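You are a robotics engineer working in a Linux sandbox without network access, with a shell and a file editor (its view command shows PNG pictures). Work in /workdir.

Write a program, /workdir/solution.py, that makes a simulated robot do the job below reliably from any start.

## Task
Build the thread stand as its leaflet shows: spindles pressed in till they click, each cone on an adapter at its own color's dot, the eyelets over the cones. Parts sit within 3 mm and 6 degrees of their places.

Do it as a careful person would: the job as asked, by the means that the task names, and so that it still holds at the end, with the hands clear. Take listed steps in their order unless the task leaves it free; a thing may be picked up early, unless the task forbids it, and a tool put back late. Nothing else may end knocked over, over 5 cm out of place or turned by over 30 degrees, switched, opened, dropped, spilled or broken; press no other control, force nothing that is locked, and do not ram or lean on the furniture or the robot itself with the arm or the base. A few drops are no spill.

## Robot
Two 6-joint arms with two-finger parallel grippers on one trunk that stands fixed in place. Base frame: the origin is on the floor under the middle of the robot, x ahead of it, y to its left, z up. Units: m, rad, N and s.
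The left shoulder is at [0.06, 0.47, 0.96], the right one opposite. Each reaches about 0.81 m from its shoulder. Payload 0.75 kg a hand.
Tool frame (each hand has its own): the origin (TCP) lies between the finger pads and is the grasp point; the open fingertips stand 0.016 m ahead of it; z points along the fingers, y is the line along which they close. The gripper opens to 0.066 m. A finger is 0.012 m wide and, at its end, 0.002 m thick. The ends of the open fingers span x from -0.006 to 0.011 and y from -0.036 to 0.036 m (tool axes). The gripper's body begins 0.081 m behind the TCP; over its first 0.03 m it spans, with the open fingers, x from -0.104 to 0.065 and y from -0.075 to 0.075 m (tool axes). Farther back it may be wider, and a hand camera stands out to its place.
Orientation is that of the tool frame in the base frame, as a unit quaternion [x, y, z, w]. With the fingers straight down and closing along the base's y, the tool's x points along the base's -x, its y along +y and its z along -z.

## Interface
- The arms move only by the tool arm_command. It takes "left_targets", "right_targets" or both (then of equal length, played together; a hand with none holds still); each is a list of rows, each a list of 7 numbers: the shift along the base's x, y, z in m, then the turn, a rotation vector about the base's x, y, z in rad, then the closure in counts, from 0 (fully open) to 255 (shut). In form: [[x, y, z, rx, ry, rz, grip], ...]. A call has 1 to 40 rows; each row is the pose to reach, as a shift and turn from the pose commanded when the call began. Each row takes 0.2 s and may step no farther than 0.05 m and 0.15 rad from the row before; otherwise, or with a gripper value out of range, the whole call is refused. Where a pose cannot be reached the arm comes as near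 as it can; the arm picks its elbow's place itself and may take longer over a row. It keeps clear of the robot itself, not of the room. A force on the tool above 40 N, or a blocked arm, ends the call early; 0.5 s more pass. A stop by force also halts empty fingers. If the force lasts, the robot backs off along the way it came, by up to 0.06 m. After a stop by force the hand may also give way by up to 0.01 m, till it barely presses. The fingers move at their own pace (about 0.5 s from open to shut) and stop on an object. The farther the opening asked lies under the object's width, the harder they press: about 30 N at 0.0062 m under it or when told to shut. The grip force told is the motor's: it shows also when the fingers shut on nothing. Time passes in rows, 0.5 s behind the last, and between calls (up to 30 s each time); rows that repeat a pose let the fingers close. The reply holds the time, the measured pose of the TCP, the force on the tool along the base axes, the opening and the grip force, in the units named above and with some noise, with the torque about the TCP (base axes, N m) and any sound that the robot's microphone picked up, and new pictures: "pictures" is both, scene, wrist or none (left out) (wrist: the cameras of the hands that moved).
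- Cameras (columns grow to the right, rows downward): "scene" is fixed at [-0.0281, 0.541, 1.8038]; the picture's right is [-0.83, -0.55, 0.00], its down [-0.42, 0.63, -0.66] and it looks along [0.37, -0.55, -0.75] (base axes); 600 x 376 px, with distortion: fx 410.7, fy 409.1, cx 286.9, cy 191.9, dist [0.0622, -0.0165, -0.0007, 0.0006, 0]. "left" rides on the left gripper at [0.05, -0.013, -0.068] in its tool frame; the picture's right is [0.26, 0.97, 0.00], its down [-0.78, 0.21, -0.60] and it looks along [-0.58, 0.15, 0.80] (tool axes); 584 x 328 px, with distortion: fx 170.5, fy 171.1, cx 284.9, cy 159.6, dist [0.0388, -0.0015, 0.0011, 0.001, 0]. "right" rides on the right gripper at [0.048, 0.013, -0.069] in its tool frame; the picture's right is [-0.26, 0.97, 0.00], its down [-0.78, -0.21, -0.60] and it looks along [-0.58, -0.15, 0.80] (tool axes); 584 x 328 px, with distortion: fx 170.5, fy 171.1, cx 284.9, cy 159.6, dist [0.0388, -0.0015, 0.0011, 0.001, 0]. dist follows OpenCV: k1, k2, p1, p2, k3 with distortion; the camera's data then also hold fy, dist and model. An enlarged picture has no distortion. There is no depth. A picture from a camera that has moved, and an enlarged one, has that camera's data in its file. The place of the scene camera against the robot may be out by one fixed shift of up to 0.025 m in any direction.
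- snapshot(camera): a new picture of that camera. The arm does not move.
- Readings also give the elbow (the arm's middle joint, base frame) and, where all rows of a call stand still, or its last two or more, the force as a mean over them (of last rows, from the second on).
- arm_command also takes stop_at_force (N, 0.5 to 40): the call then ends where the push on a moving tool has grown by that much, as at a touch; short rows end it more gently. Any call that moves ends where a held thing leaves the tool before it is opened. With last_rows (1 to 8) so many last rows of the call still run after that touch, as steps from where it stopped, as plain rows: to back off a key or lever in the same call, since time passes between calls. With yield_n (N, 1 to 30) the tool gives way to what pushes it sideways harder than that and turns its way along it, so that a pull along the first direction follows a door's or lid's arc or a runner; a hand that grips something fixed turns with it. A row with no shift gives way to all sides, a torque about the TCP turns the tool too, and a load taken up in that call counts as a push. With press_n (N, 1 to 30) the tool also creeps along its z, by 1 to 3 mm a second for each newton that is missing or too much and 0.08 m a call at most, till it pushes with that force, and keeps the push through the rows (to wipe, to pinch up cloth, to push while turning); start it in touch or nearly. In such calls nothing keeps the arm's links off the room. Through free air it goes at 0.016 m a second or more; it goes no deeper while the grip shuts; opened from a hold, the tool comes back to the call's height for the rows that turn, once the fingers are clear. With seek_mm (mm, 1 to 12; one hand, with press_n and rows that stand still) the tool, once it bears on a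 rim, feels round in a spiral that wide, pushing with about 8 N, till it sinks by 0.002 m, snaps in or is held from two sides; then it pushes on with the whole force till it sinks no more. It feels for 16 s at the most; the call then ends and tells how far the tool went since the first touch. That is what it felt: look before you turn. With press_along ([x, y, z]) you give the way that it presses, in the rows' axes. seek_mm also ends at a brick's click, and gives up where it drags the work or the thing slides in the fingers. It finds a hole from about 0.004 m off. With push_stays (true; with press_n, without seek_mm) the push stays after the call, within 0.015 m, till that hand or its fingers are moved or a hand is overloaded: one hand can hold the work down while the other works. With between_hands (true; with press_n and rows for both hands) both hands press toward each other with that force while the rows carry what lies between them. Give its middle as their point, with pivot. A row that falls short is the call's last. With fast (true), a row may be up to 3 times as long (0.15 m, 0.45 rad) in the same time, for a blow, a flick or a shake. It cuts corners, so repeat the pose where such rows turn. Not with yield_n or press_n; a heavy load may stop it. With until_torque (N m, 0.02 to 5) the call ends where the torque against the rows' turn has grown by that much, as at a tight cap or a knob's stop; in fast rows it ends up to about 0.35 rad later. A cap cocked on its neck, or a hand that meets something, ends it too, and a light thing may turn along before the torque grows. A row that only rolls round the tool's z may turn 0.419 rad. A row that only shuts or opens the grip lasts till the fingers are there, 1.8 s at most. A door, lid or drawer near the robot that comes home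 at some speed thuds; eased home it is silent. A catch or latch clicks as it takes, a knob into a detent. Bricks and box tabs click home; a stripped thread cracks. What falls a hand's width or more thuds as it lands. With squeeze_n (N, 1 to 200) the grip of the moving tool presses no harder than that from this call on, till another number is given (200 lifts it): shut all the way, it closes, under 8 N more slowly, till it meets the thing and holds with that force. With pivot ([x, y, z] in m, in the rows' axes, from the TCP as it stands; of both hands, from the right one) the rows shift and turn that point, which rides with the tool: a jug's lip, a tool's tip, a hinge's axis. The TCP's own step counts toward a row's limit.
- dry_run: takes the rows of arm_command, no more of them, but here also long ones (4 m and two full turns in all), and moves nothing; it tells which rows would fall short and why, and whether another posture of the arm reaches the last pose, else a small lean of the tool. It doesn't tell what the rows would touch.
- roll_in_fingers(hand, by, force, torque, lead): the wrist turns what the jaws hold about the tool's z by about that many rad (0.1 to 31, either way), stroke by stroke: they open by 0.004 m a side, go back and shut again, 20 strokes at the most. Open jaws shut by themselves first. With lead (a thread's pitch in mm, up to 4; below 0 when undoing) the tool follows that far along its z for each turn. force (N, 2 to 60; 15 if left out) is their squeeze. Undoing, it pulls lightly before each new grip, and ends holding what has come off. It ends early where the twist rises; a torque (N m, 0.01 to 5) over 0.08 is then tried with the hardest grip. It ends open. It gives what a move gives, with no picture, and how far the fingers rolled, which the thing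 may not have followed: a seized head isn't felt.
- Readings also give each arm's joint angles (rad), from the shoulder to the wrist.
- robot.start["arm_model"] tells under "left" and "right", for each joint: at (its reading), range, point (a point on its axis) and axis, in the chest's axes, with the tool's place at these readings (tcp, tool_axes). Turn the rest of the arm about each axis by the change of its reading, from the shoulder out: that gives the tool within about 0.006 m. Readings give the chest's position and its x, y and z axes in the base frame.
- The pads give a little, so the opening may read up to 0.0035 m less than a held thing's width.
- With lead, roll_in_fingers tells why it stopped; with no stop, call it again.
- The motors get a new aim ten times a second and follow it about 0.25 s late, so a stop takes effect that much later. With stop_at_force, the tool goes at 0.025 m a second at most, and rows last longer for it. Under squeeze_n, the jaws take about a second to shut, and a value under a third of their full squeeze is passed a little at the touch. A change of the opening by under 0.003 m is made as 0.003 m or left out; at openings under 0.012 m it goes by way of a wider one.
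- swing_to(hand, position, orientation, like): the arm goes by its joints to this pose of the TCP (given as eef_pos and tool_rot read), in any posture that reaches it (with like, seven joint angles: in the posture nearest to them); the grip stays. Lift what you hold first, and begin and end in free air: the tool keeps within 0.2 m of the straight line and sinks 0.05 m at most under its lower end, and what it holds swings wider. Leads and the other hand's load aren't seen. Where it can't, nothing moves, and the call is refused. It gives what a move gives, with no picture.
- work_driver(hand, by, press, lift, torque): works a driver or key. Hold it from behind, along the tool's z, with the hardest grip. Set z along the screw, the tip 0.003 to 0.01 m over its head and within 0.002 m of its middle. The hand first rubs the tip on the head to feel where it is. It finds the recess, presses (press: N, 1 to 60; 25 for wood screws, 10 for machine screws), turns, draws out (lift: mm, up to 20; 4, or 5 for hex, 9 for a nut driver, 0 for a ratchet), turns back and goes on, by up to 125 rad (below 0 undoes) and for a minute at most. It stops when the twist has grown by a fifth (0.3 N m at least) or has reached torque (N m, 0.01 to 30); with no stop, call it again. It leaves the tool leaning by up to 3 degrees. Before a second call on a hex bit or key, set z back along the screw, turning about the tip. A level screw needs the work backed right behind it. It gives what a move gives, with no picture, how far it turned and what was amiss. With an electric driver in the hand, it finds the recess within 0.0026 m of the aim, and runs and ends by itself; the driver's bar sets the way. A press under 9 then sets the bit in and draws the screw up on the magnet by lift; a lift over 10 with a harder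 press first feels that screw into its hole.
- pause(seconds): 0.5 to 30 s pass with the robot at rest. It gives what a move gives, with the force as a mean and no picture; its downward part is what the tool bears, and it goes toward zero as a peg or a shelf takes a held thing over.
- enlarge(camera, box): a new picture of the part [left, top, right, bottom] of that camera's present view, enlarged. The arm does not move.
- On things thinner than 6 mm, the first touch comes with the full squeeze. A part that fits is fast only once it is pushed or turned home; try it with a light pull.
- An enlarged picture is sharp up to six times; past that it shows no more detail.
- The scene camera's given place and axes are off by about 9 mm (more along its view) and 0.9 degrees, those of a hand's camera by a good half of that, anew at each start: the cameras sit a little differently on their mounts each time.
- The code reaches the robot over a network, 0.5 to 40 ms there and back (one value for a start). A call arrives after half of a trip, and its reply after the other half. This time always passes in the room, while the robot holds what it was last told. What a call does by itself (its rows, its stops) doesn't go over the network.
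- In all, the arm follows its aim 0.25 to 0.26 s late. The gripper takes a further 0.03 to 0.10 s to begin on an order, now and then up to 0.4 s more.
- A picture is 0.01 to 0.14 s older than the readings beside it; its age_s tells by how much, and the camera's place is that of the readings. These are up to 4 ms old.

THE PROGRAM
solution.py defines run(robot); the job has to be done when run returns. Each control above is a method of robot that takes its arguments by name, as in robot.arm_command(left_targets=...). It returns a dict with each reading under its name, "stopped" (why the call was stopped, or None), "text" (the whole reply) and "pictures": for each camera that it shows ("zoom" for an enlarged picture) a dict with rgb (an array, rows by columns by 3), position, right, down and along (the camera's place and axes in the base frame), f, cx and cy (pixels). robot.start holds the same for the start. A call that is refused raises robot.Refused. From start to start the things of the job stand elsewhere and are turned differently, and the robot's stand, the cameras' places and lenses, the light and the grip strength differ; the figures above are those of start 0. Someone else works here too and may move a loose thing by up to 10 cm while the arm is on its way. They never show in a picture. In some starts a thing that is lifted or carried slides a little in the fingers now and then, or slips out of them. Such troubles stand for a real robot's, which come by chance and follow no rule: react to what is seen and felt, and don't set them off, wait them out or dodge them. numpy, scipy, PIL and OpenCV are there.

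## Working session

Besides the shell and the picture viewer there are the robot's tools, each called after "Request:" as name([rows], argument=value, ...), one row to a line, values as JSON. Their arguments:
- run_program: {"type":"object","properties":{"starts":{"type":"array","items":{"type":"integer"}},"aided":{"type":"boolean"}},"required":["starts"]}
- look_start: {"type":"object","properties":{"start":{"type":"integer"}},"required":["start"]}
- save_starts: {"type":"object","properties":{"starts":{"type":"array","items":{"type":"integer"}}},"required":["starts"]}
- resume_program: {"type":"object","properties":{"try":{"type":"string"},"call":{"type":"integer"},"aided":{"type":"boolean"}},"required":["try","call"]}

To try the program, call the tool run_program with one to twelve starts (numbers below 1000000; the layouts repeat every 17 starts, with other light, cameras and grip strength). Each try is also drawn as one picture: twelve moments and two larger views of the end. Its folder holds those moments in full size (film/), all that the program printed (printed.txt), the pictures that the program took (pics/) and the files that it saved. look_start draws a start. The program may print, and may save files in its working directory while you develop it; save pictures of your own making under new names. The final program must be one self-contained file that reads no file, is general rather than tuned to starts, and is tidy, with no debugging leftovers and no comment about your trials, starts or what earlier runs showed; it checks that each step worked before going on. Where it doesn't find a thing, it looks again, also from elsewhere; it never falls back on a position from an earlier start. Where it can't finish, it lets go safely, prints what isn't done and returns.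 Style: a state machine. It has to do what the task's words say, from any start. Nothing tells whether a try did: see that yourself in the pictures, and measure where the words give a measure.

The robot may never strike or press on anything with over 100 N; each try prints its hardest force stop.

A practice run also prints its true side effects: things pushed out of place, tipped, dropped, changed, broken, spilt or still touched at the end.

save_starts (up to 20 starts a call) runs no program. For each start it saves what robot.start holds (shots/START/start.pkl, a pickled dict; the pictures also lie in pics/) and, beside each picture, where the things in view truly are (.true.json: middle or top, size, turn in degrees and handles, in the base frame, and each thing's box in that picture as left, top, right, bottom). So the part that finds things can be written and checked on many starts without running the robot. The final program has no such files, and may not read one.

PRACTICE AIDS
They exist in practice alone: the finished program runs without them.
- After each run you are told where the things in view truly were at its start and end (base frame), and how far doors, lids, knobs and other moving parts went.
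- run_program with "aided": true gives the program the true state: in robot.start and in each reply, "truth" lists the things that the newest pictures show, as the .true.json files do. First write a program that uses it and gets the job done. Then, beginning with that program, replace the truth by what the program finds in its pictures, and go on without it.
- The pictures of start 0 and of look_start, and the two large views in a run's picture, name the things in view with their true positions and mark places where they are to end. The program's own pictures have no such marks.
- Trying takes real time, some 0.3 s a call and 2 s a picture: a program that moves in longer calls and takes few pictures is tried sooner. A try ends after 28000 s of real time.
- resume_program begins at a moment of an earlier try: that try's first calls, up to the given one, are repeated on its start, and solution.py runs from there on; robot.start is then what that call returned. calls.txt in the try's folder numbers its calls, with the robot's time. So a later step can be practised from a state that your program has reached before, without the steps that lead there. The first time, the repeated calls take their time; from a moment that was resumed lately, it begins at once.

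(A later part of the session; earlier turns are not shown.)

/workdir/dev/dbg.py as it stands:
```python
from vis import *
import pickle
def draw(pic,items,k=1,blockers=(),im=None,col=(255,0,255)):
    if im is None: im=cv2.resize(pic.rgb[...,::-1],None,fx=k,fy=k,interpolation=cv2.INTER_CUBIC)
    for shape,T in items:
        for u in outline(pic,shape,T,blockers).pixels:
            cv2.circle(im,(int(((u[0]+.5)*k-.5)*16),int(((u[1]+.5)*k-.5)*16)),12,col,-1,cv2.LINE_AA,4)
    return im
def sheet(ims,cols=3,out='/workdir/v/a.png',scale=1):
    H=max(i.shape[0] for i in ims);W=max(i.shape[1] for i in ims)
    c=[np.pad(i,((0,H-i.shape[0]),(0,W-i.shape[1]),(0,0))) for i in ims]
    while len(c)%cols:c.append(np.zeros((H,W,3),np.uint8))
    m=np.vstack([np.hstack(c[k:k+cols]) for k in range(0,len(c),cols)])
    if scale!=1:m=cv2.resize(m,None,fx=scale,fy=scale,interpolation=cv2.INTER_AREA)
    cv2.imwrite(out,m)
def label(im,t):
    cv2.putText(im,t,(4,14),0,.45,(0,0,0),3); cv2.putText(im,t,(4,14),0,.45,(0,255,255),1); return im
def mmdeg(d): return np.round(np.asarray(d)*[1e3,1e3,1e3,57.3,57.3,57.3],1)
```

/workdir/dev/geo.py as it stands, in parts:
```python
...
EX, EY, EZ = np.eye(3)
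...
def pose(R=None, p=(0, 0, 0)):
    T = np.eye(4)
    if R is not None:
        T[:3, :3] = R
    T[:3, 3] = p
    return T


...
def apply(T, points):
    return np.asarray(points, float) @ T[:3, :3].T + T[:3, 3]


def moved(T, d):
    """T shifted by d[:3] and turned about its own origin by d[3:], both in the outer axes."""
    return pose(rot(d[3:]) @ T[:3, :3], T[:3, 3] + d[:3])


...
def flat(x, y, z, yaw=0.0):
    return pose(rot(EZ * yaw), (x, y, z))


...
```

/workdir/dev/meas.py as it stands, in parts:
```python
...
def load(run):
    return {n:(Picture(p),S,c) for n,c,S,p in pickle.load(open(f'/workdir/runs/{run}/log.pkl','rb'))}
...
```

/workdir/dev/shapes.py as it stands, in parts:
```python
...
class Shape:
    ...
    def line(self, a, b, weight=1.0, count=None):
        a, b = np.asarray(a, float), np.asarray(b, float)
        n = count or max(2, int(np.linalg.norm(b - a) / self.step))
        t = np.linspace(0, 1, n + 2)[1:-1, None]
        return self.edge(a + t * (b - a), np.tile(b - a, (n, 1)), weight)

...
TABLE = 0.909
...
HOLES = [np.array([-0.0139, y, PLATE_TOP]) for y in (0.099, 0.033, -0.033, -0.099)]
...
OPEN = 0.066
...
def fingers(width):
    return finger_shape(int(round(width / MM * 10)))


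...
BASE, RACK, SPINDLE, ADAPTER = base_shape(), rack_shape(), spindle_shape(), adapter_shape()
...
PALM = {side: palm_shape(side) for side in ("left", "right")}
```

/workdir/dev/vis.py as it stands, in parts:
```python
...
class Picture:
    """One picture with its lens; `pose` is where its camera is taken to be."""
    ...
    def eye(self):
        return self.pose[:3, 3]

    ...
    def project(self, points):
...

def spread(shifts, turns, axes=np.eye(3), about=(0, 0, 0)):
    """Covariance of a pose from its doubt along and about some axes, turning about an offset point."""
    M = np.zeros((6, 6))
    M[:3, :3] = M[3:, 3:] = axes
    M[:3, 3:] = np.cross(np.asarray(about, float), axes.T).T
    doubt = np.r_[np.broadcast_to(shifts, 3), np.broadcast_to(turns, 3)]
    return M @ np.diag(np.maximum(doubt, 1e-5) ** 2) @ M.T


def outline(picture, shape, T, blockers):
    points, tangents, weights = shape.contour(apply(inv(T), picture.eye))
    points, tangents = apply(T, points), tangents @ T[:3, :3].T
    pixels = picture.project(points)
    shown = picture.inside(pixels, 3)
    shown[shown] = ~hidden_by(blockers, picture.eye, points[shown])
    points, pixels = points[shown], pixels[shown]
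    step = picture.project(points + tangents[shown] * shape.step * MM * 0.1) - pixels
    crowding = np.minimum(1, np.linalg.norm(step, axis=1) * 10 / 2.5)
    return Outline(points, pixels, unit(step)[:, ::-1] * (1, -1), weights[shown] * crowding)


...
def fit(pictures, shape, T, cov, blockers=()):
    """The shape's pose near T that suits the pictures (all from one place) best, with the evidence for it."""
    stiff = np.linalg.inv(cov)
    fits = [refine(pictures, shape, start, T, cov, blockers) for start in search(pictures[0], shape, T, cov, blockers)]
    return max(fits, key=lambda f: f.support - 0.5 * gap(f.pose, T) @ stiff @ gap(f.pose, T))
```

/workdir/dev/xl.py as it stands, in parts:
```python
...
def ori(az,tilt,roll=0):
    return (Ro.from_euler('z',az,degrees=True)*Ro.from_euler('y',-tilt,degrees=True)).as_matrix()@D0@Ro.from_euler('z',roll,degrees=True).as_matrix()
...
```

View /workdir/v/b.png

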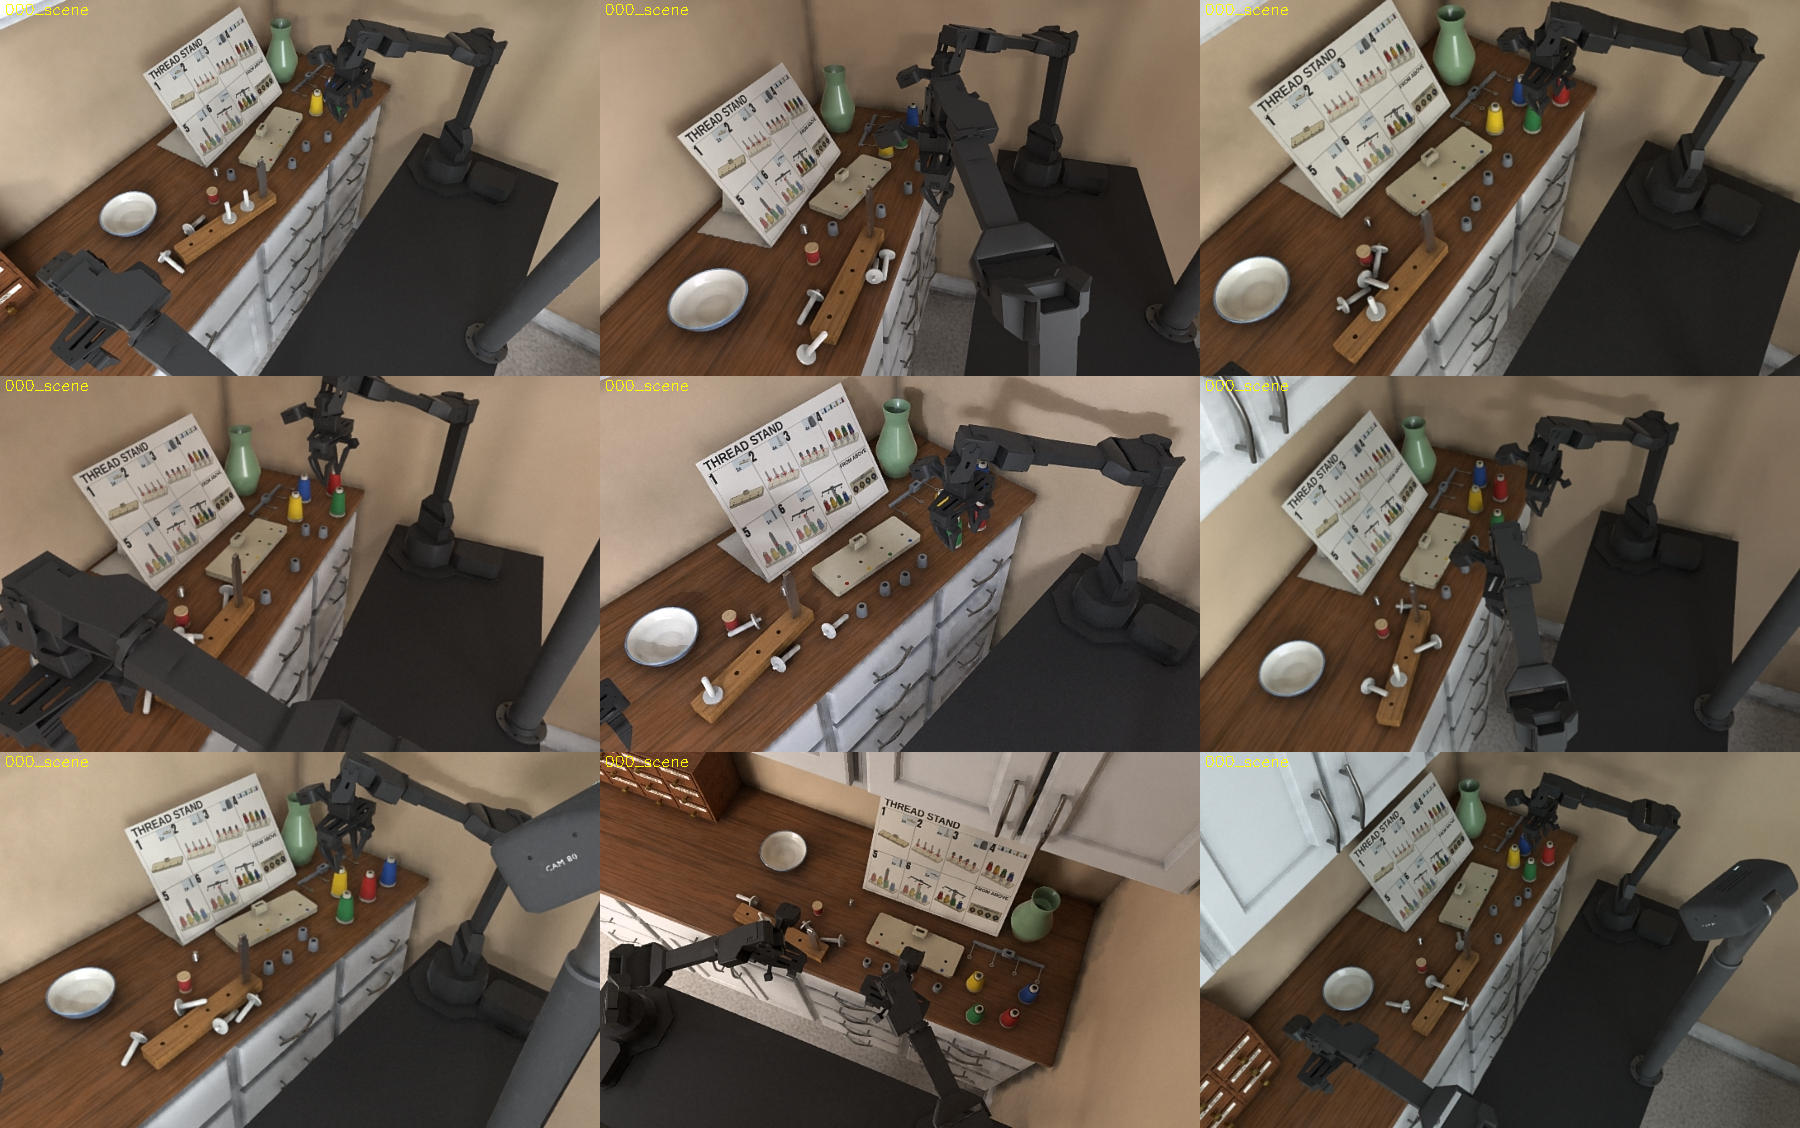

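View /workdir/v/a.png

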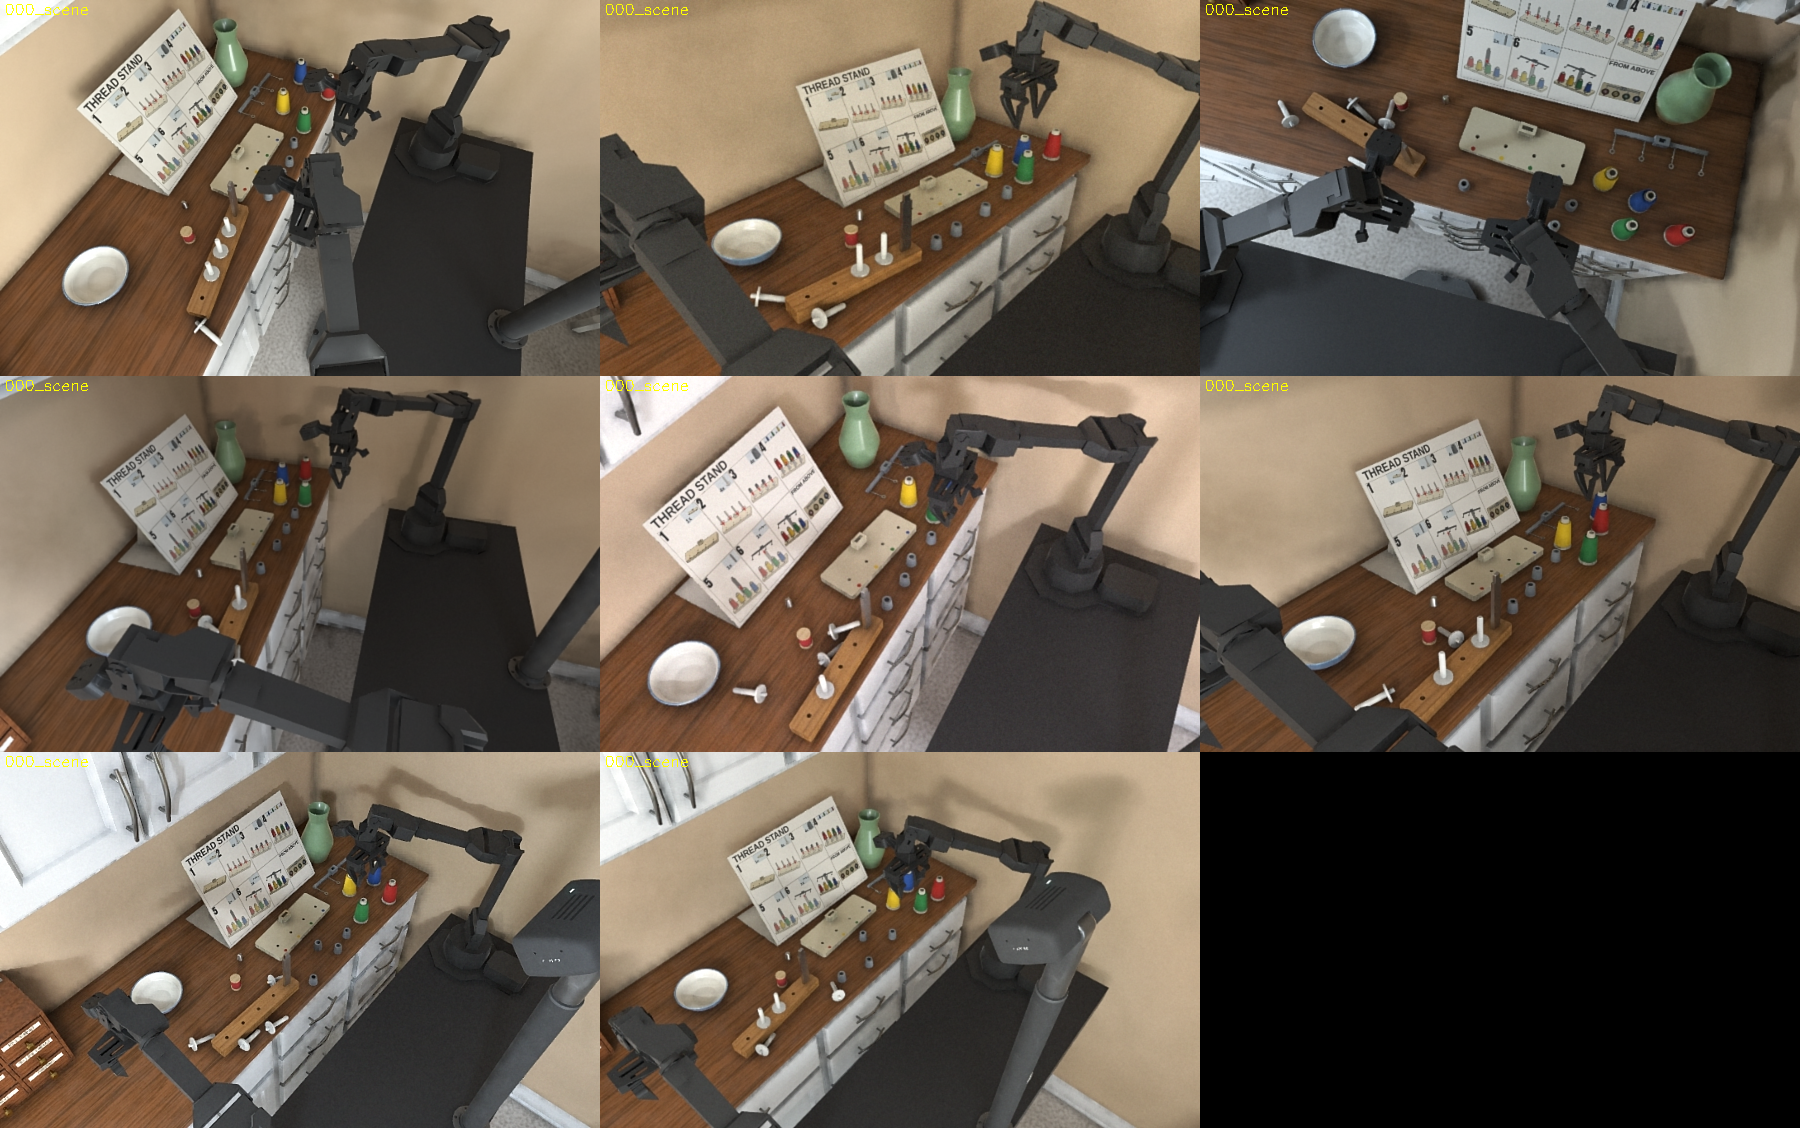

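```bash
cd /workdir/dev && cp kin.py kin_old.py && cat > kin.py <<'EOF'
from geo import *

# ---------------------------------------------------------------- kinematics

UPPER_ARM = np.array([0.0596, 0.0, 0.3])
FOREARM = 0.3
HAND = 0.1997
SHOULDER = {"left": np.array([0.06, 0.47, 0.96]), "right": np.array([0.06, -0.47, 0.96])}
# The joints' ranges, drawn in to keep off a straight elbow and a straight wrist.
JOINT_LOW = np.array([-1.9, -1.3, 0.55, -2.9, 0.22, -2.9])
JOINT_HIGH = np.array([1.9, 1.12, 2.6, 2.9, 2.12, 2.9])


def turn(i, j, a):
    """Rotations by the angles a that take axis i toward axis j."""
    R = np.tile(np.eye(3), np.shape(a) + (1, 1))
    R[..., i, i] = R[..., j, j] = np.cos(a)
    R[..., j, i], R[..., i, j] = np.sin(a), -np.sin(a)
    return R


def chain(side, q):
    """A point on each joint's axis, the axes and the tool's pose at the joint angles q."""
    shoulder = SHOULDER[side]
    waist = turn(0, 1, q[0])
    upper = waist @ turn(2, 0, q[1])
    fore = upper @ turn(2, 0, q[2])
    fork = fore @ turn(0, 1, q[3])
    tool = fork @ turn(2, 0, q[4]) @ turn(0, 1, q[5])
    elbow = shoulder + upper @ UPPER_ARM
    wrist = elbow + fore[:, 2] * FOREARM
    return (np.array([shoulder, shoulder, elbow, wrist, wrist, wrist]),
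            np.array([EZ, waist[:, 1], waist[:, 1], fore[:, 2], fork[:, 1], tool[:, 2]]),
            pose(tool, wrist + tool[:, 2] * HAND))


def tool_at(side, q):
    return chain(side, q)[2]


def jacobian(side, q, point):
    points, axes, _ = chain(side, q)
    return np.c_[np.cross(axes, point - points), axes].T


def joints_for(side, T):
    """Elbow-up joint angles for one tool pose or an array of them; `strain` tells whether they will do."""
    x, y, z = np.moveaxis(T[..., :3, 3] - T[..., :3, 2] * HAND - SHOULDER[side], -1, 0)
    out, upper = np.hypot(x, y), np.linalg.norm(UPPER_ARM)
    crook = np.arctan2(UPPER_ARM[0], UPPER_ARM[2])
    bend = np.arccos(np.clip((out ** 2 + z ** 2 - upper ** 2 - FOREARM ** 2) / (2 * upper * FOREARM), -1, 1))
    lift = np.arctan2(out, z) - np.arctan2(FOREARM * np.sin(bend), upper + FOREARM * np.cos(bend))
    waist = np.arctan2(y, x)
    W = turn(2, 0, -lift - bend) @ turn(0, 1, -waist) @ T[..., :3, :3]
    return np.stack([waist, lift - crook, bend + crook, np.arctan2(W[..., 1, 2], W[..., 0, 2]),
                     np.arccos(np.clip(W[..., 2, 2], -1, 1)), np.arctan2(W[..., 2, 1], -W[..., 2, 0])], -1)


def strain(q):
    """How awkward a posture is: near zero when easy, above one near a limit, infinite beyond it."""
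    room = np.minimum(q - JOINT_LOW, JOINT_HIGH - q)
    cost = (1.5 * np.maximum(1 - room / 0.35, 0) ** 2).sum(-1) + 0.1 * q[..., 3] ** 2 + 0.05 * q[..., 5] ** 2
    return np.where((room > 0).all(-1), cost, np.inf)
EOF
python - <<'EOF'
import sys; sys.path.insert(0,'/workdir/dev')
from kin import *
import pickle,time
rng=np.random.default_rng(0)
Q=rng.uniform(JOINT_LOW,JOINT_HIGH,(1000,6)); T=np.array([tool_at('left',q) for q in Q])
t=time.time(); Q2=joints_for('left',T); print(time.time()-t,(np.abs(Q2-Q).max(1)<1e-6).mean())
for s in range(17):
    S=pickle.load(open(f'/workdir/shots/{s}/start.pkl','rb'))
    print(s,S['left_eef_pos'],S['left_joint angles'],S['right_eef_pos'],S['right_joint angles'],np.round(S['pictures']['scene']['position'],2), S['chest position'])
print({k:v for k,v in S['pictures']['left'].items() if k!='rgb'})
L=pickle.load(open('/workdir/runs/008_start7/log.pkl','rb'))
for n,c,r,p in L[:2]: print(n,{k:v for k,v in p.items() if k!='rgb'})
print(L[0][2]['text'])
EOF
```

```text
0.0006105899810791016 0.834
0 [0.3003, 0.4699, 1.1558] [0.0, -0.332, 0.0, 1.59, 0.0, 1.902, -0.002] [0.2882, -0.2062, 1.1484] [0.857, 0.023, 0.0, 1.244, 0.002, 1.895, 0.855] [-0.03  0.54  1.8 ] [-0.0, -0.0001, 0.96]
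1 [0.2785, 0.0802, 1.1229] [1.059, 0.401, 0.0, 0.794, 0.0, 1.969, 1.056] [0.3077, -0.1751, 1.1238] [0.873, 0.131, 0.0, 1.19, 0.0, 1.84, 0.867] [0.2  0.67 1.59] [-0.0001, 0.0001, 0.9599]
2 [0.3965, 0.4715, 1.1177] [-0.005, -0.047, 0.0, 1.433, 0.002, 1.775, -0.005] [0.3503, -0.3159, 1.1247] [0.489, -0.07, 0.0, 1.436, 0.0, 1.794, 0.487] [0.02 0.4  1.88] [-0.0, -0.0001, 0.9602]
3 [0.3002, 0.4702, 1.1592] [0.0, -0.33, 0.0, 1.576, -0.002, 1.911, 0.003] [0.2821, -0.2148, 1.1644] [0.855, 0.003, 0.0, 1.213, 0.0, 1.943, 0.852] [-0.01  0.67  1.64] [-0.0001, -0.0002, 0.9601]
4 [0.3964, 0.4713, 1.1166] [-0.003, -0.047, 0.0, 1.438, 0.0, 1.772, -0.007] [0.2943, -0.1973, 1.1237] [0.862, 0.04, 0.0, 1.309, 0.0, 1.815, 0.857] [-0.06  0.39  1.82] [0.0002, 0.0, 0.96]
5 [0.2819, 0.0685, 1.1223] [1.065, 0.469, 0.0, 0.684, 0.002, 2.011, 1.063] [0.2872, -0.2075, 1.1582] [0.857, 0.03, 0.0, 1.203, 0.002, 1.93, 0.853] [0.1  0.71 1.98] [0.0002, 0.0001, 0.9601]
6 [0.3004, 0.4699, 1.156] [0.002, -0.333, 0.0, 1.59, 0.0, 1.901, -0.005] [0.29, -0.3021, 1.1821] [0.63, -0.159, 0.0, 1.332, 0.0, 1.986, 0.627] [-0.22  0.45  1.77] [-0.0001, 0.0001, 0.9598]
7 [0.2806, 0.0738, 1.1226] [1.063, 0.44, 0.0, 0.735, 0.0, 1.991, 1.058] [0.28, -0.2171, 1.124] [0.855, -0.047, 0.0, 1.412, 0.0, 1.798, 0.852] [ 0.   -0.32  2.3 ] [0.0001, 0.0, 0.9599]
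8 [0.3962, 0.469, 1.1181] [0.005, -0.045, 0.0, 1.431, -0.002, 1.777, 0.003] [0.3362, -0.3919, 1.1251] [0.276, -0.208, 0.0, 1.581, -0.002, 1.787, 0.274] [-0.06  0.67  2.2 ] [-0.0002, -0.0, 0.96]
9 [0.2789, 0.0782, 1.1226] [1.061, 0.412, 0.0, 0.778, 0.0, 1.974, 1.058] [0.2908, -0.2023, 1.1238] [0.859, 0.016, 0.0, 1.337, 0.0, 1.808, 0.855] [0.21 0.42 1.78] [-0.0001, 0.0002, 0.96]
10 [0.3002, 0.4696, 1.163] [0.003, -0.326, 0.0, 1.559, -0.002, 1.925, -0.007] [0.2879, -0.3044, 1.1676] [0.628, -0.185, 0.0, 1.412, 0.0, 1.934, 0.627] [-0.18  0.58  1.6 ] [0.0, -0.0001, 0.96]
11 [0.2845, 0.0578, 1.1222] [1.072, 0.548, 0.0, 0.548, 0.0, 2.068, 1.068] [0.2802, -0.2166, 1.1238] [0.855, -0.044, 0.0, 1.408, 0.002, 1.798, 0.85] [ 0.19 -0.17  2.04] [0.0, 0.0, 0.9601]
12 [0.3965, 0.4716, 1.1181] [-0.005, -0.047, 0.0, 1.431, 0.0, 1.777, -0.007] [0.314, -0.2771, 1.1247] [0.649, -0.101, 0.0, 1.471, 0.0, 1.791, 0.646] [0.16 0.69 1.7 ] [-0.0, -0.0, 0.96]
13 [0.3962, 0.4696, 1.1183] [0.002, -0.047, 0.0, 1.431, -0.002, 1.778, 0.003] [0.3177, -0.2725, 1.1244] [0.653, -0.082, 0.0, 1.45, 0.0, 1.792, 0.653] [0.06 0.42 1.92] [0.0001, 0.0002, 0.9601]
14 [0.3964, 0.4703, 1.1185] [-0.002, -0.047, 0.0, 1.431, 0.0, 1.777, -0.002] [0.3435, -0.3562, 1.1246] [0.38, -0.148, 0.0, 1.522, 0.0, 1.785, 0.379] [-0.11  0.62  1.66] [0.0001, 0.0, 0.9599]
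15 [0.3962, 0.4685, 1.1188] [0.005, -0.047, 0.0, 1.429, -0.002, 1.778, 0.003] [0.3505, -0.2963, 1.1244] [0.539, -0.035, 0.0, 1.398, 0.0, 1.799, 0.536] [-0.19  0.65  2.11] [-0.0, -0.0001, 0.9599]
16 [0.3002, 0.4699, 1.1563] [0.0, -0.333, 0.0, 1.59, -0.002, 1.902, 0.003] [0.3043, -0.2873, 1.1476] [0.642, -0.129, 0.0, 1.422, 0.0, 1.866, 0.639] [-0.32  0.57  2.1 ] [-0.0001, -0.0001, 0.96]
{'position': array([0.2535, 0.458 , 1.2264]), 'right': array([-0.2602,  0.9656,  0.0046]), 'down': array([0.7843, 0.2084, 0.5843]), 'along': array([ 0.5632,  0.1557, -0.8115]), 'f': 170.5, 'cx': 284.9, 'cy': 159.6, 'fy': 171.1, 'dist': array([ 0.0388, -0.0015,  0.0011,  0.001 ,  0.    ]), 'model': 'radial', 'age_s': 0.094}
right0 {'position': array([ 0.3481, -0.2516,  1.1635]), 'right': array([0.0568, 0.9909, 0.1219]), 'down': array([ 0.4841, -0.1341,  0.8646]), 'along': array([ 0.8732,  0.0099, -0.4873]), 'f': 170.5, 'cx': 284.9, 'cy': 159.6, 'fy': 171.1, 'dist': array([ 0.0388, -0.0015,  0.0011,  0.001 ,  0.    ]), 'model': 'radial', 'age_s': 0.049}
right0z {'position': array([ 0.3481, -0.2516,  1.1635]), 'right': array([0.0568, 0.9909, 0.1219]), 'down': array([ 0.4842, -0.1341,  0.8646]), 'along': array([ 0.8732,  0.0099, -0.4873]), 'f': 502.5, 'cx': 277.9, 'cy': 203.2, 'age_s': 0.026}
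t: 5.4
left_eef_pos: [0.3601, 0.3009, 1.1521]
left_tool_rot: [0.0, 0.997, -0.005, 0.082]
left_force: [2.9, -2.6, 2.2]
left_mean force: [3.41, -3.07, 3.23]
left_ft_torque: [0.04, -0.01, 0.1]
left_grip_width: 0.066
left_gripper_force: 0.0
left_joint angles: [0.559, -0.106, 0.0, 1.391, -0.079, 1.71, 0.539]
left_elbow: [0.083, 0.4549, 1.265]
right_eef_pos: [0.4199, -0.2501, 1.1192]
right_tool_rot: [-0.086, 0.973, 0.026, 0.213]
right_force: [-0.6, 1.5, 2.5]
right_mean force: [-0.21, 0.69, 2.1]
right_ft_torque: [0.0, 0.09, -0.06]
right_grip_width: 0.066
right_gripper_force: 0.1
right_joint angles: [0.628, -0.044, 0.0, 1.487, -0.178, 1.304, 0.466]
right_elbow: [0.0978, -0.443, 1.2619]
right joints allow a turn about the tool's z of: [2.443, -3.491]
chest position: [0.0001, 0.0, 0.9599]
chest axes: [[1.0, 0.0, 0.0], [0.0, 1.0, 0.0], [0.0, 0.0, 1.0]]
```

```bash
cd /workdir/dev && cat > belief.py <<'EOF'
from vis import *
from kin import *

# ---------------------------------------------------------------- what is where, and how surely

MODEL_DOUBT = spread(0.15 * MM, 0.08 * DEG)


class Belief:
    """One Kalman filter over the arms' joint offsets, the cameras' mounts and the poses of all things."""

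    def __init__(self):
        self.frames, self.cov = [], np.zeros((0, 0))

    def add(self, frame):
        self.frames.append(frame)
        self.cov = np.pad(self.cov, (0, 6))
        return slice(len(self.cov) - 6, len(self.cov))

    def relation(self, thing, viewer):
        """How a thing's pose against the viewer depends on the error terms, and its covariance."""
        point = thing.pose[:3, 3]
        H = thing.slope(point) - viewer.slope(point)
        return H, H @ self.cov @ H.T

    def learn(self, H, info, pull):
        """Take in a measurement of H @ errors, given as its information matrix and vector."""
        gain = self.cov @ H.T @ np.linalg.inv(np.eye(6) + info @ (H @ self.cov @ H.T + MODEL_DOUBT))
        step = gain @ pull
        self.cov = self.cov - gain @ info @ H @ self.cov
        self.cov = (self.cov + self.cov.T) / 2
        for frame in self.frames:
            frame.nudge(step[frame.index])


class Frame:
    """A pose that is estimated, in the room or riding on a parent frame."""

    def __init__(self, belief, T, cov, parent=None):
        self.belief, self.index = belief, belief.add(self)
        self.put(T, cov, parent)

    def put(self, T, cov, parent=None):
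        """Forget what was known; T and cov are in the parent's axes."""
        self.local, self.parent = T, parent
        self.belief.cov[self.index] = 0
        self.belief.cov[:, self.index] = 0
        self.loosen(cov)

    def loosen(self, cov):
        self.belief.cov[self.index, self.index] += cov

    def nudge(self, d):
        self.local = moved(self.local, d)

    @property
    def pose(self):
        return self.parent.pose @ self.local if self.parent else self.local

    def slope(self, point):
        """The shift and turn at a point riding on this frame, for each error term."""
        J = self.parent.slope(point) if self.parent else np.zeros((6, len(self.belief.cov)))
        axes = self.parent.pose[:3, :3] if self.parent else np.eye(3)
        J[:, self.index] = leverage_at(point - self.pose[:3, 3], axes)
        return J


class Camera(Frame):
    """A camera whose true mount is learnt from what it sees."""

    def __init__(self, belief, robot, name, arm=None):
        self.robot, self.name, self.arm = robot, name, arm
        self.view = Picture(robot.start["pictures"][name])
        if arm:
            self.told_mount = inv(arm.reading) @ self.view.pose
            super().__init__(belief, self.told_mount, spread(5 * MM, 0.6 * DEG), arm)
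        else:
            super().__init__(belief, self.view.pose, spread(14 * MM, 0.8 * DEG))

    def pixels(self, points):
        self.view.pose = self.pose
        return self.view.project(points)

    def take(self, points=None):
        """A new picture: the whole view, or enlarged to what it takes to show the points."""
        size = np.array([self.view.width, self.view.height])
        part = 1.0
        if points is not None:
            pixels = self.pixels(points).clip(0, size)
            part = max((np.ptp(pixels, axis=0) / size).max() * 1.05, 1 / 6)
        if part > 0.8:
            data = self.robot.snapshot(camera=self.name)["pictures"][self.name]
        else:
            corner = ((pixels.min(0) + pixels.max(0) - part * size) / 2).clip(0, size * (1 - part))
            box = [int(v) for v in np.r_[corner, corner + part * size]]
            data = self.robot.enlarge(camera=self.name, box=box)["pictures"]["zoom"]
        picture = Picture(data)
        if self.arm:
            self.arm.reading = picture.pose @ inv(self.told_mount)
        picture.pose = self.pose
        return picture

    def measure(self, picture, thing, blockers, share=0.4):
        """Fit the thing to a picture just taken; if enough of its outline is there, learn from it."""
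        picture.pose, T = self.pose, thing.pose
        H, doubt = self.belief.relation(thing, self)
        doubt = 1.5 * doubt + MODEL_DOUBT
        found = fit([picture], thing.shape, T, doubt, blockers)
        if found.share < share or found.support < 8:
            return False
        self.belief.learn(H, found.info, (np.linalg.inv(doubt) + found.info) @ gap(found.pose, T))
        return True
EOF
python - <<'EOF'
import re
s=open('/workdir/dev/vis.py').read()
old=s[s.index('def spread('):s.index('def outline(')]
new='''def leverage_at(offset, axes):
    """Takes a shift and turn in the given axes to the shift and turn at a point `offset` from the pivot."""
    M = np.zeros((6, 6))
    M[:3, :3] = M[3:, 3:] = axes
    M[:3, 3:] = np.cross(axes.T, offset).T
    return M


def spread(shifts, turns, axes=np.eye(3), pivot=(0, 0, 0)):
    """Covariance of a pose from its doubt along and about some axes, turning about an offset pivot."""
    M = leverage_at(-np.asarray(pivot, float), axes)
    doubt = np.r_[np.broadcast_to(shifts, 3), np.broadcast_to(turns, 3)]
    return M @ np.diag(np.maximum(doubt, 1e-5) ** 2) @ M.T


'''
open('/workdir/dev/vis.py','w').write(s.replace(old,new))
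EOF
cat > arm.py <<'EOF'
from belief import *

# ---------------------------------------------------------------- arms

FRICTION_PLAY = np.array([8, 16, 9, 8, 6, 8]) * 1e-3
OFFSET_DOUBT = np.array([0.7, 1.0, 1.2, 2.0, 2.0, 2.0]) * DEG
OFFSET_DRIFT = np.array([0.15, 0.2, 0.25, 0.5, 0.5, 0.5]) * DEG
COUNTS_PER_M = 3876


class Arm(Frame):
    """The true tool frame of one arm: its readings, corrected by learnt joint offsets."""

    def __init__(self, belief, robot, side):
        self.robot, self.side, self.offset = robot, side, np.zeros(6)
        super().__init__(belief, np.eye(4), np.diag(OFFSET_DOUBT ** 2))
        self.read(robot.start)
        self.aim, self.sag, self.heading = self.joints, np.zeros(6), np.zeros(6)
        self.closure, self.load = 0, None
        self.camera = Camera(belief, robot, side, self)

    def read(self, reply):
        self.reply, key = reply, self.side + "_"
        self.reading = pose(Rotation.from_quat(reply[key + "tool_rot"]).as_matrix(), reply[key + "eef_pos"])
        self.width, self.force = reply[key + "grip_width"], np.array(reply[key + "force"])

    def nudge(self, d):
        self.offset = self.offset + d

    @property
    def joints(self):
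        return joints_for(self.side, self.reading)

    @property
    def posture(self):
        return self.joints + self.offset

    @property
    def pose(self):
        return tool_at(self.side, self.posture)

    def slope(self, point):
        J = np.zeros((6, len(self.belief.cov)))
        J[:, self.index] = jacobian(self.side, self.posture, point)
        return J

    def command(self, rows, **options):
        before = self.joints
        rows = [[*map(float, row), self.closure] for row in rows]
        self.read(self.robot.arm_command(**{self.side + "_targets": rows}, pictures="none", **options))
        self.loosen(np.diag(OFFSET_DRIFT ** 2) * (np.abs(self.joints - before).sum() + 0.02) / 2)
        if self.reply["stopped"]:
            self.aim, self.heading = self.joints, np.zeros(6)
        return not self.reply["stopped"]

    def follow(self, postures, **options):
        """Go through closely spaced true postures, leading each joint by its sag and its friction."""
        aims, last = [], self.posture
        for q in postures:
            self.heading = np.where(np.abs(q - last) > 0.0008, np.sign(q - last), self.heading)
            last = np.where(np.abs(q - last) > 0.0008, q, last)
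            aims.append(q - self.offset + self.sag + self.heading * FRICTION_PLAY / 2)
        aims = spaced(self.side, [self.aim] + aims, 0.045, 0.14)
        for k in range(0, len(aims), 20):
            start, self.aim = tool_at(self.side, self.aim), aims[k:k + 20][-1]
            if not self.command([gap(tool_at(self.side, q), start) for q in aims[k:k + 20]], **options):
                return False
        if not options:
            self.sag = (self.aim - self.joints - self.heading * FRICTION_PLAY / 2).clip(-0.05, 0.05)
        return True

    def glide(self, T, step=0.012, **options):
        """Take the true tool to T in a straight line."""
        return self.follow(line_of_postures(self.side, self.pose, T, step), **options)

    def reach(self, T, tolerance=0.8 * MM, tries=3):
        """Glide to T, and make up for what the joints fall short by."""
        for _ in range(tries):
            if not self.glide(T):
                return False
            miss = gap(T, self.pose)
            if np.linalg.norm(miss[:3]) < tolerance and np.linalg.norm(miss[3:]) < 10 * tolerance:
                break
        return True

    def open_to(self, width):
        self.closure = int(np.clip((OPEN - width) * COUNTS_PER_M, 0, 255))
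        self.command(np.zeros((2, 6)))


def spaced(side, postures, shift_step, turn_step):
    """The postures after the first, with as many between them as keep the tool's steps within bounds."""
    out = []
    for a, b in zip(postures, postures[1:]):
        for n in range(1, 200):
            qs = np.linspace(a, b, n + 1)
            tools = [tool_at(side, q) for q in qs]
            steps = np.array([gap(T, S) for T, S in zip(tools[1:], tools)]).reshape(-1, 2, 3)
            if (np.linalg.norm(steps, axis=2) < (shift_step, turn_step)).all():
                break
        out += list(qs[1:])
    return out


def line_of_postures(side, start, end, step):
    d = gap(end, start)
    n = int(max(np.linalg.norm(d[:3]), np.linalg.norm(d[3:]) * 0.2) / step) + 1
    return joints_for(side, np.array([moved(start, d * k / n) for k in range(1, n + 1)]))
EOF
cat > /workdir/solution.py <<'EOF'
import sys; sys.path.insert(0,'/workdir/dev')
from arm import *
from dbg import *
from xl import ori
import time
np.set_printoptions(precision=2,suppress=True,linewidth=200)
class Thing(Frame):
    def __init__(s,b,shape,T,cov,parent=None):
        super().__init__(b,T,cov,parent); s.shape=shape
def run(robot):
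    B=Belief(); R=Arm(B,robot,'right'); L=Arm(B,robot,'left'); SC=Camera(B,robot,'scene')
    tr=[t for t in robot.start['truth'] if t['name']=='thread stand base'][0]; print(tr)
    Tb=flat(tr['centre'][0],tr['centre'][1],TABLE,(tr['yaw']+90)*DEG)
    base=Thing(B,BASE,Tb,spread([.01,.01,.0003],[.001,.001,.03]))
    F=Thing(B,fingers(R.width),np.eye(4),spread(0,0),R)
    ims=[]
    def meas(cam,th,pts,bl,name):
        p=cam.take(pts); t=time.time(); before=inv(cam.pose)@th.pose; H,S=B.relation(th,cam)
        im=draw(p,[(th.shape,th.pose)],blockers=bl,col=(0,255,0))
        ok=cam.measure(p,th,bl); p.pose=cam.pose
        print(name,ok,'innov',mmdeg(gap(inv(cam.pose)@th.pose,before)),'sd',mmdeg(np.sqrt(np.diag(S))),'dq',R.offset/DEG,'base',mmdeg(gap(base.pose,Tb))[[0,1,5]],round(time.time()-t,2))
        ims.append(label(draw(p,[(th.shape,th.pose)],blockers=bl,im=im),name))
    def trav(a,T):
        a.follow(spaced(a.side,[a.posture,joints_for(a.side,T)],.035,.11))
        print('trav',mmdeg(gap(a.pose,T)),'sag',a.sag*1e3)
    meas(R.camera,F,None,[],'fing')
    meas(R.camera,F,apply(R.pose,[(0,.04,.02),(0,-.04,.02),(.02,.04,-.015),(.02,-.04,-.015),(-.02,0,0)]),[],'fingz')
    trav(L,pose(ori(40,0),(.28,.62,1.15)))
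    trav(R,pose(ori(10,10),(.30,-.40,1.15)))
    meas(SC,base,apply(base.pose,BASE.vertices*1.4),[],'scene')
    hand=lambda:[(fingers(R.width),R.pose),(PALM['right'],R.pose)]
    meas(R.camera,base,None,hand(),'far')
    for k in range(4):
        P=apply(base.pose,HOLES[k]); az=np.degrees(np.arctan2(P[1]+.47,P[0]-.06))
        T=pose(ori(az,40),P+[0,0,.13]); trav(R,T)
        meas(R.camera,base,None,hand(),'w%d'%k)
        for dz in(.09,.075,.065):
            T=pose(ori(az,40),P+[0,0,dz])
            R.glide(T); print('  glide',mmdeg(gap(R.pose,T)),'sag',R.sag*1e3,R.heading)
        for i in range(3):
            R.glide(T); print('  again',mmdeg(gap(R.pose,T)),'sag',R.sag*1e3,R.heading)
        meas(R.camera,base,None,hand(),'n%d'%k)
        meas(R.camera,base,P+np.array([[.04,.04,0],[-.04,-.04,0],[.04,-.04,0],[-.04,.04,0]]),hand(),'z%d'%k)
        R.glide(pose(ori(az,40),P+[0,0,.13]))
    print('mount',R.camera.local[:3,3]*1e3)
    sheet(ims,4,'sheet.png',.75)
EOF
```

```text
(no output)
```

Request:
run_program(starts=[0], aided=true)

```text
start 0: the program ran to its end; ended at 41 s after 50 calls; force stops 0; side effects: none; picture: runs/009_start0/film.png
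truly, at the start (base frame, m): thread stand base middle [0.54, -0.229, 0.928], turned -80.0 degrees; cone adapter middle [0.544, -0.033, 0.922], turned -39.0 degrees; cone adapter middle [0.424, -0.166, 0.922], turned 99.0 degrees; yellow thread cone middle [0.495, -0.42, 0.95], turned -93.0 degrees; cone adapter middle [0.429, -0.25, 0.922], turned 44.0 degrees; green thread cone middle [0.424, -0.451, 0.95], turned 1.0 degrees; cone adapter middle [0.395, -0.323, 0.922], turned -99.0 degrees; blue thread cone middle [0.491, -0.503, 0.95], turned -83.0 degrees; flat mast middle [0.414, -0.01, 0.994], turned -104.0 degrees; thread guide bar middle [0.594, -0.57, 0.917], turned -92.0 degrees; cone spindle middle [0.481, 0.269, 0.922], turned 104.0 degrees; cone spindle middle [0.511, 0.154, 0.922], turned -130.0 degrees; cone spindle middle [0.441, 0.099, 0.963], turned -104.0 degrees; cone spindle middle [0.427, 0.042, 0.963], turned -104.0 degrees; spindle rack middle [0.442, 0.104, 0.923], turned -104.0 degrees; spool of red thread middle [0.53, 0.06, 0.93], turned 90.0 degrees
truly, at the end (base frame, m): thread stand base middle [0.54, -0.229, 0.928], turned -80.0 degrees; cone adapter middle [0.544, -0.033, 0.922], turned -39.0 degrees; red thread cone middle [0.484, -0.613, 0.95], turned 161.0 degrees; cone adapter middle [0.424, -0.166, 0.922], turned 99.0 degrees; yellow thread cone middle [0.495, -0.42, 0.95], turned -93.0 degrees; cone adapter middle [0.429, -0.25, 0.922], turned 44.0 degrees; green thread cone middle [0.424, -0.451, 0.95], turned 1.0 degrees; cone adapter middle [0.395, -0.323, 0.922], turned -99.0 degrees; blue thread cone middle [0.491, -0.503, 0.95], turned -83.0 degrees; flat mast middle [0.414, -0.01, 0.994], turned -104.0 degrees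; thread guide bar middle [0.594, -0.57, 0.917], turned -92.0 degrees; cone spindle middle [0.481, 0.269, 0.922], turned 104.0 degrees; cone spindle middle [0.511, 0.154, 0.922], turned -130.0 degrees; cone spindle middle [0.441, 0.099, 0.963], turned -104.0 degrees; cone spindle middle [0.427, 0.042, 0.963], turned -104.0 degrees; thread stand leaflet middle [0.732, -0.228, 1.042], turned -87.0 degrees
] sd [1.7 1.5 2.  0.5 0.5 0.4] dq [-0.45 -0.92  1.16  4.5   3.84 -6.12] base [-5.  -5.8  0.1] 0.19
trav [ 3.  -1.5  5.7  0.5 -0.5 -0.3] sag [ 14.26  -9.92   0.32 -42.64  -4.92  38.83]
w2 True innov [ 2.8 -4.3 -4.2  0.9 -0.3  0.6] sd [2.8 2.6 2.8 0.6 0.6 0.5] dq [-0.46 -0.85  0.88  3.91  3.24 -6.29] base [-5.  -4.7 -0. ] 0.18
  glide [-2.3  1.2  2.5  0.4 -0.5  0.1] sag [ 10.71   1.29 -10.21 -44.47   4.62  37.16] [ 1.  1.  1.  1. -1.  1.]
  glide [ 0.3 -0.6 -0.6 -0.5 -0.1  0.5] sag [ 12.12  -0.21  -9.46 -44.88   3.11  50.  ] [-1.  1.  1. -1. -1. -1.]
  glide [-1.  -0.3  0.3 -0.2  0.   0.3] sag [ 12.64   2.77 -11.73 -48.45   0.94  50.  ] [ 1.  1.  1. -1. -1.  1.]
  again [-1.   0.1 -1.3 -0.   0.   0.2] sag [ 12.43   3.76 -17.22 -50.     4.5   50.  ] [ 1.  1. -1. -1. -1.  1.]
  again [-1.3  0.3 -3.2 -0.7  0.3  0. ] sag [  6.94   0.08 -19.22 -29.35   0.12  33.61] [ 1.  1. -1. -1.  1.  1.]
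  again [-0.5  1.6 -2.2  0.1  0.2  0.2] sag [  4.46  -3.56 -20.92 -33.42   3.19  36.02] [-1. -1. -1.  1. -1. -1.]
n2 False innov [0. 0. 0. 0. 0. 0.] sd [1.7 1.6 2.  0.4 0.5 0.4] dq [-0.46 -0.85  0.88  3.91  3.24 -6.29] base [-5.  -4.7 -0. ] 0.2
z2 False innov [0. 0. 0. 0. 0. 0.] sd [1.7 1.6 2.  0.4 0.5 0.4] dq [-0.46 -0.85  0.88  3.91  3.24 -6.29] base [-5.  -4.7 -0. ] 0.2
trav [ 1.3 -0.8  4.6  0.5 -0.6  0.1] sag [ 15.72  -3.78  -8.8  -43.3    1.29  41.97]
w3 True innov [ 0.6 -4.1 -3.4  0.8 -0.3  0.3] sd [2.8 2.6 3.  0.6 0.6 0.5] dq [-0.44 -0.87  0.6   3.65  2.73 -6.42] base [-5.  -4.  -0.1] 0.17
  glide [-1.   2.6  1.  -0.1 -0.3  0.3] sag [  8.83  -0.57 -11.67 -37.29   5.68  37.48] [ 1.  1.  1. -1. -1.  1.]
  glide [-1.4  1.  -0.4 -0.2  0.3  0.4] sag [  6.35   0.38 -11.91 -38.82  -0.68  44.08] [-1.  1.  1.  1. -1. -1.]
  glide [ 0.  -0.2  1.   0.2 -0.3  0.1] sag [  8.15   3.67 -15.43 -45.74   5.89  50.  ] [-1.  1.  1. -1. -1.  1.]
  again [-0.7 -1.4 -3.  -0.3  0.4 -0.1] sag [  9.27   0.5  -18.13 -39.82   3.34  46.33] [ 1.  1. -1. -1.  1.  1.]
  again [-0.2  1.3 -0.8  0.2  0.2 -0.2] sag [  6.62  -1.76 -16.84 -40.16   1.72  39.45] [ 1. -1. -1.  1. -1. -1.]
  again [ 0.1  2.  -0.3  0.3  0.2  0. ] sag [  4.03  -4.72 -12.93 -46.53  -1.44  39.2 ] [-1. -1.  1.  1. -1. -1.]
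n3 True innov [-1.  -4.2 -1.4  0.6 -0.1 -0.1] sd [1.8 1.7 2.2 0.5 0.5 0.4] dq [-0.46 -1.06  0.38  3.64  2.54 -6.43] base [-5.  -4.2 -0.1] 0.19
z3 True innov [-0.1 -0.   0.1  0.1  0.1  0.1] sd [0.5 0.4 0.5 0.2 0.3 0.3] dq [-0.5  -1.11  0.47  3.56  2.38 -6.45] base [-4.6 -4.8  0. ] 0.13
mount [ 45.03  12.33 -64.38]
```

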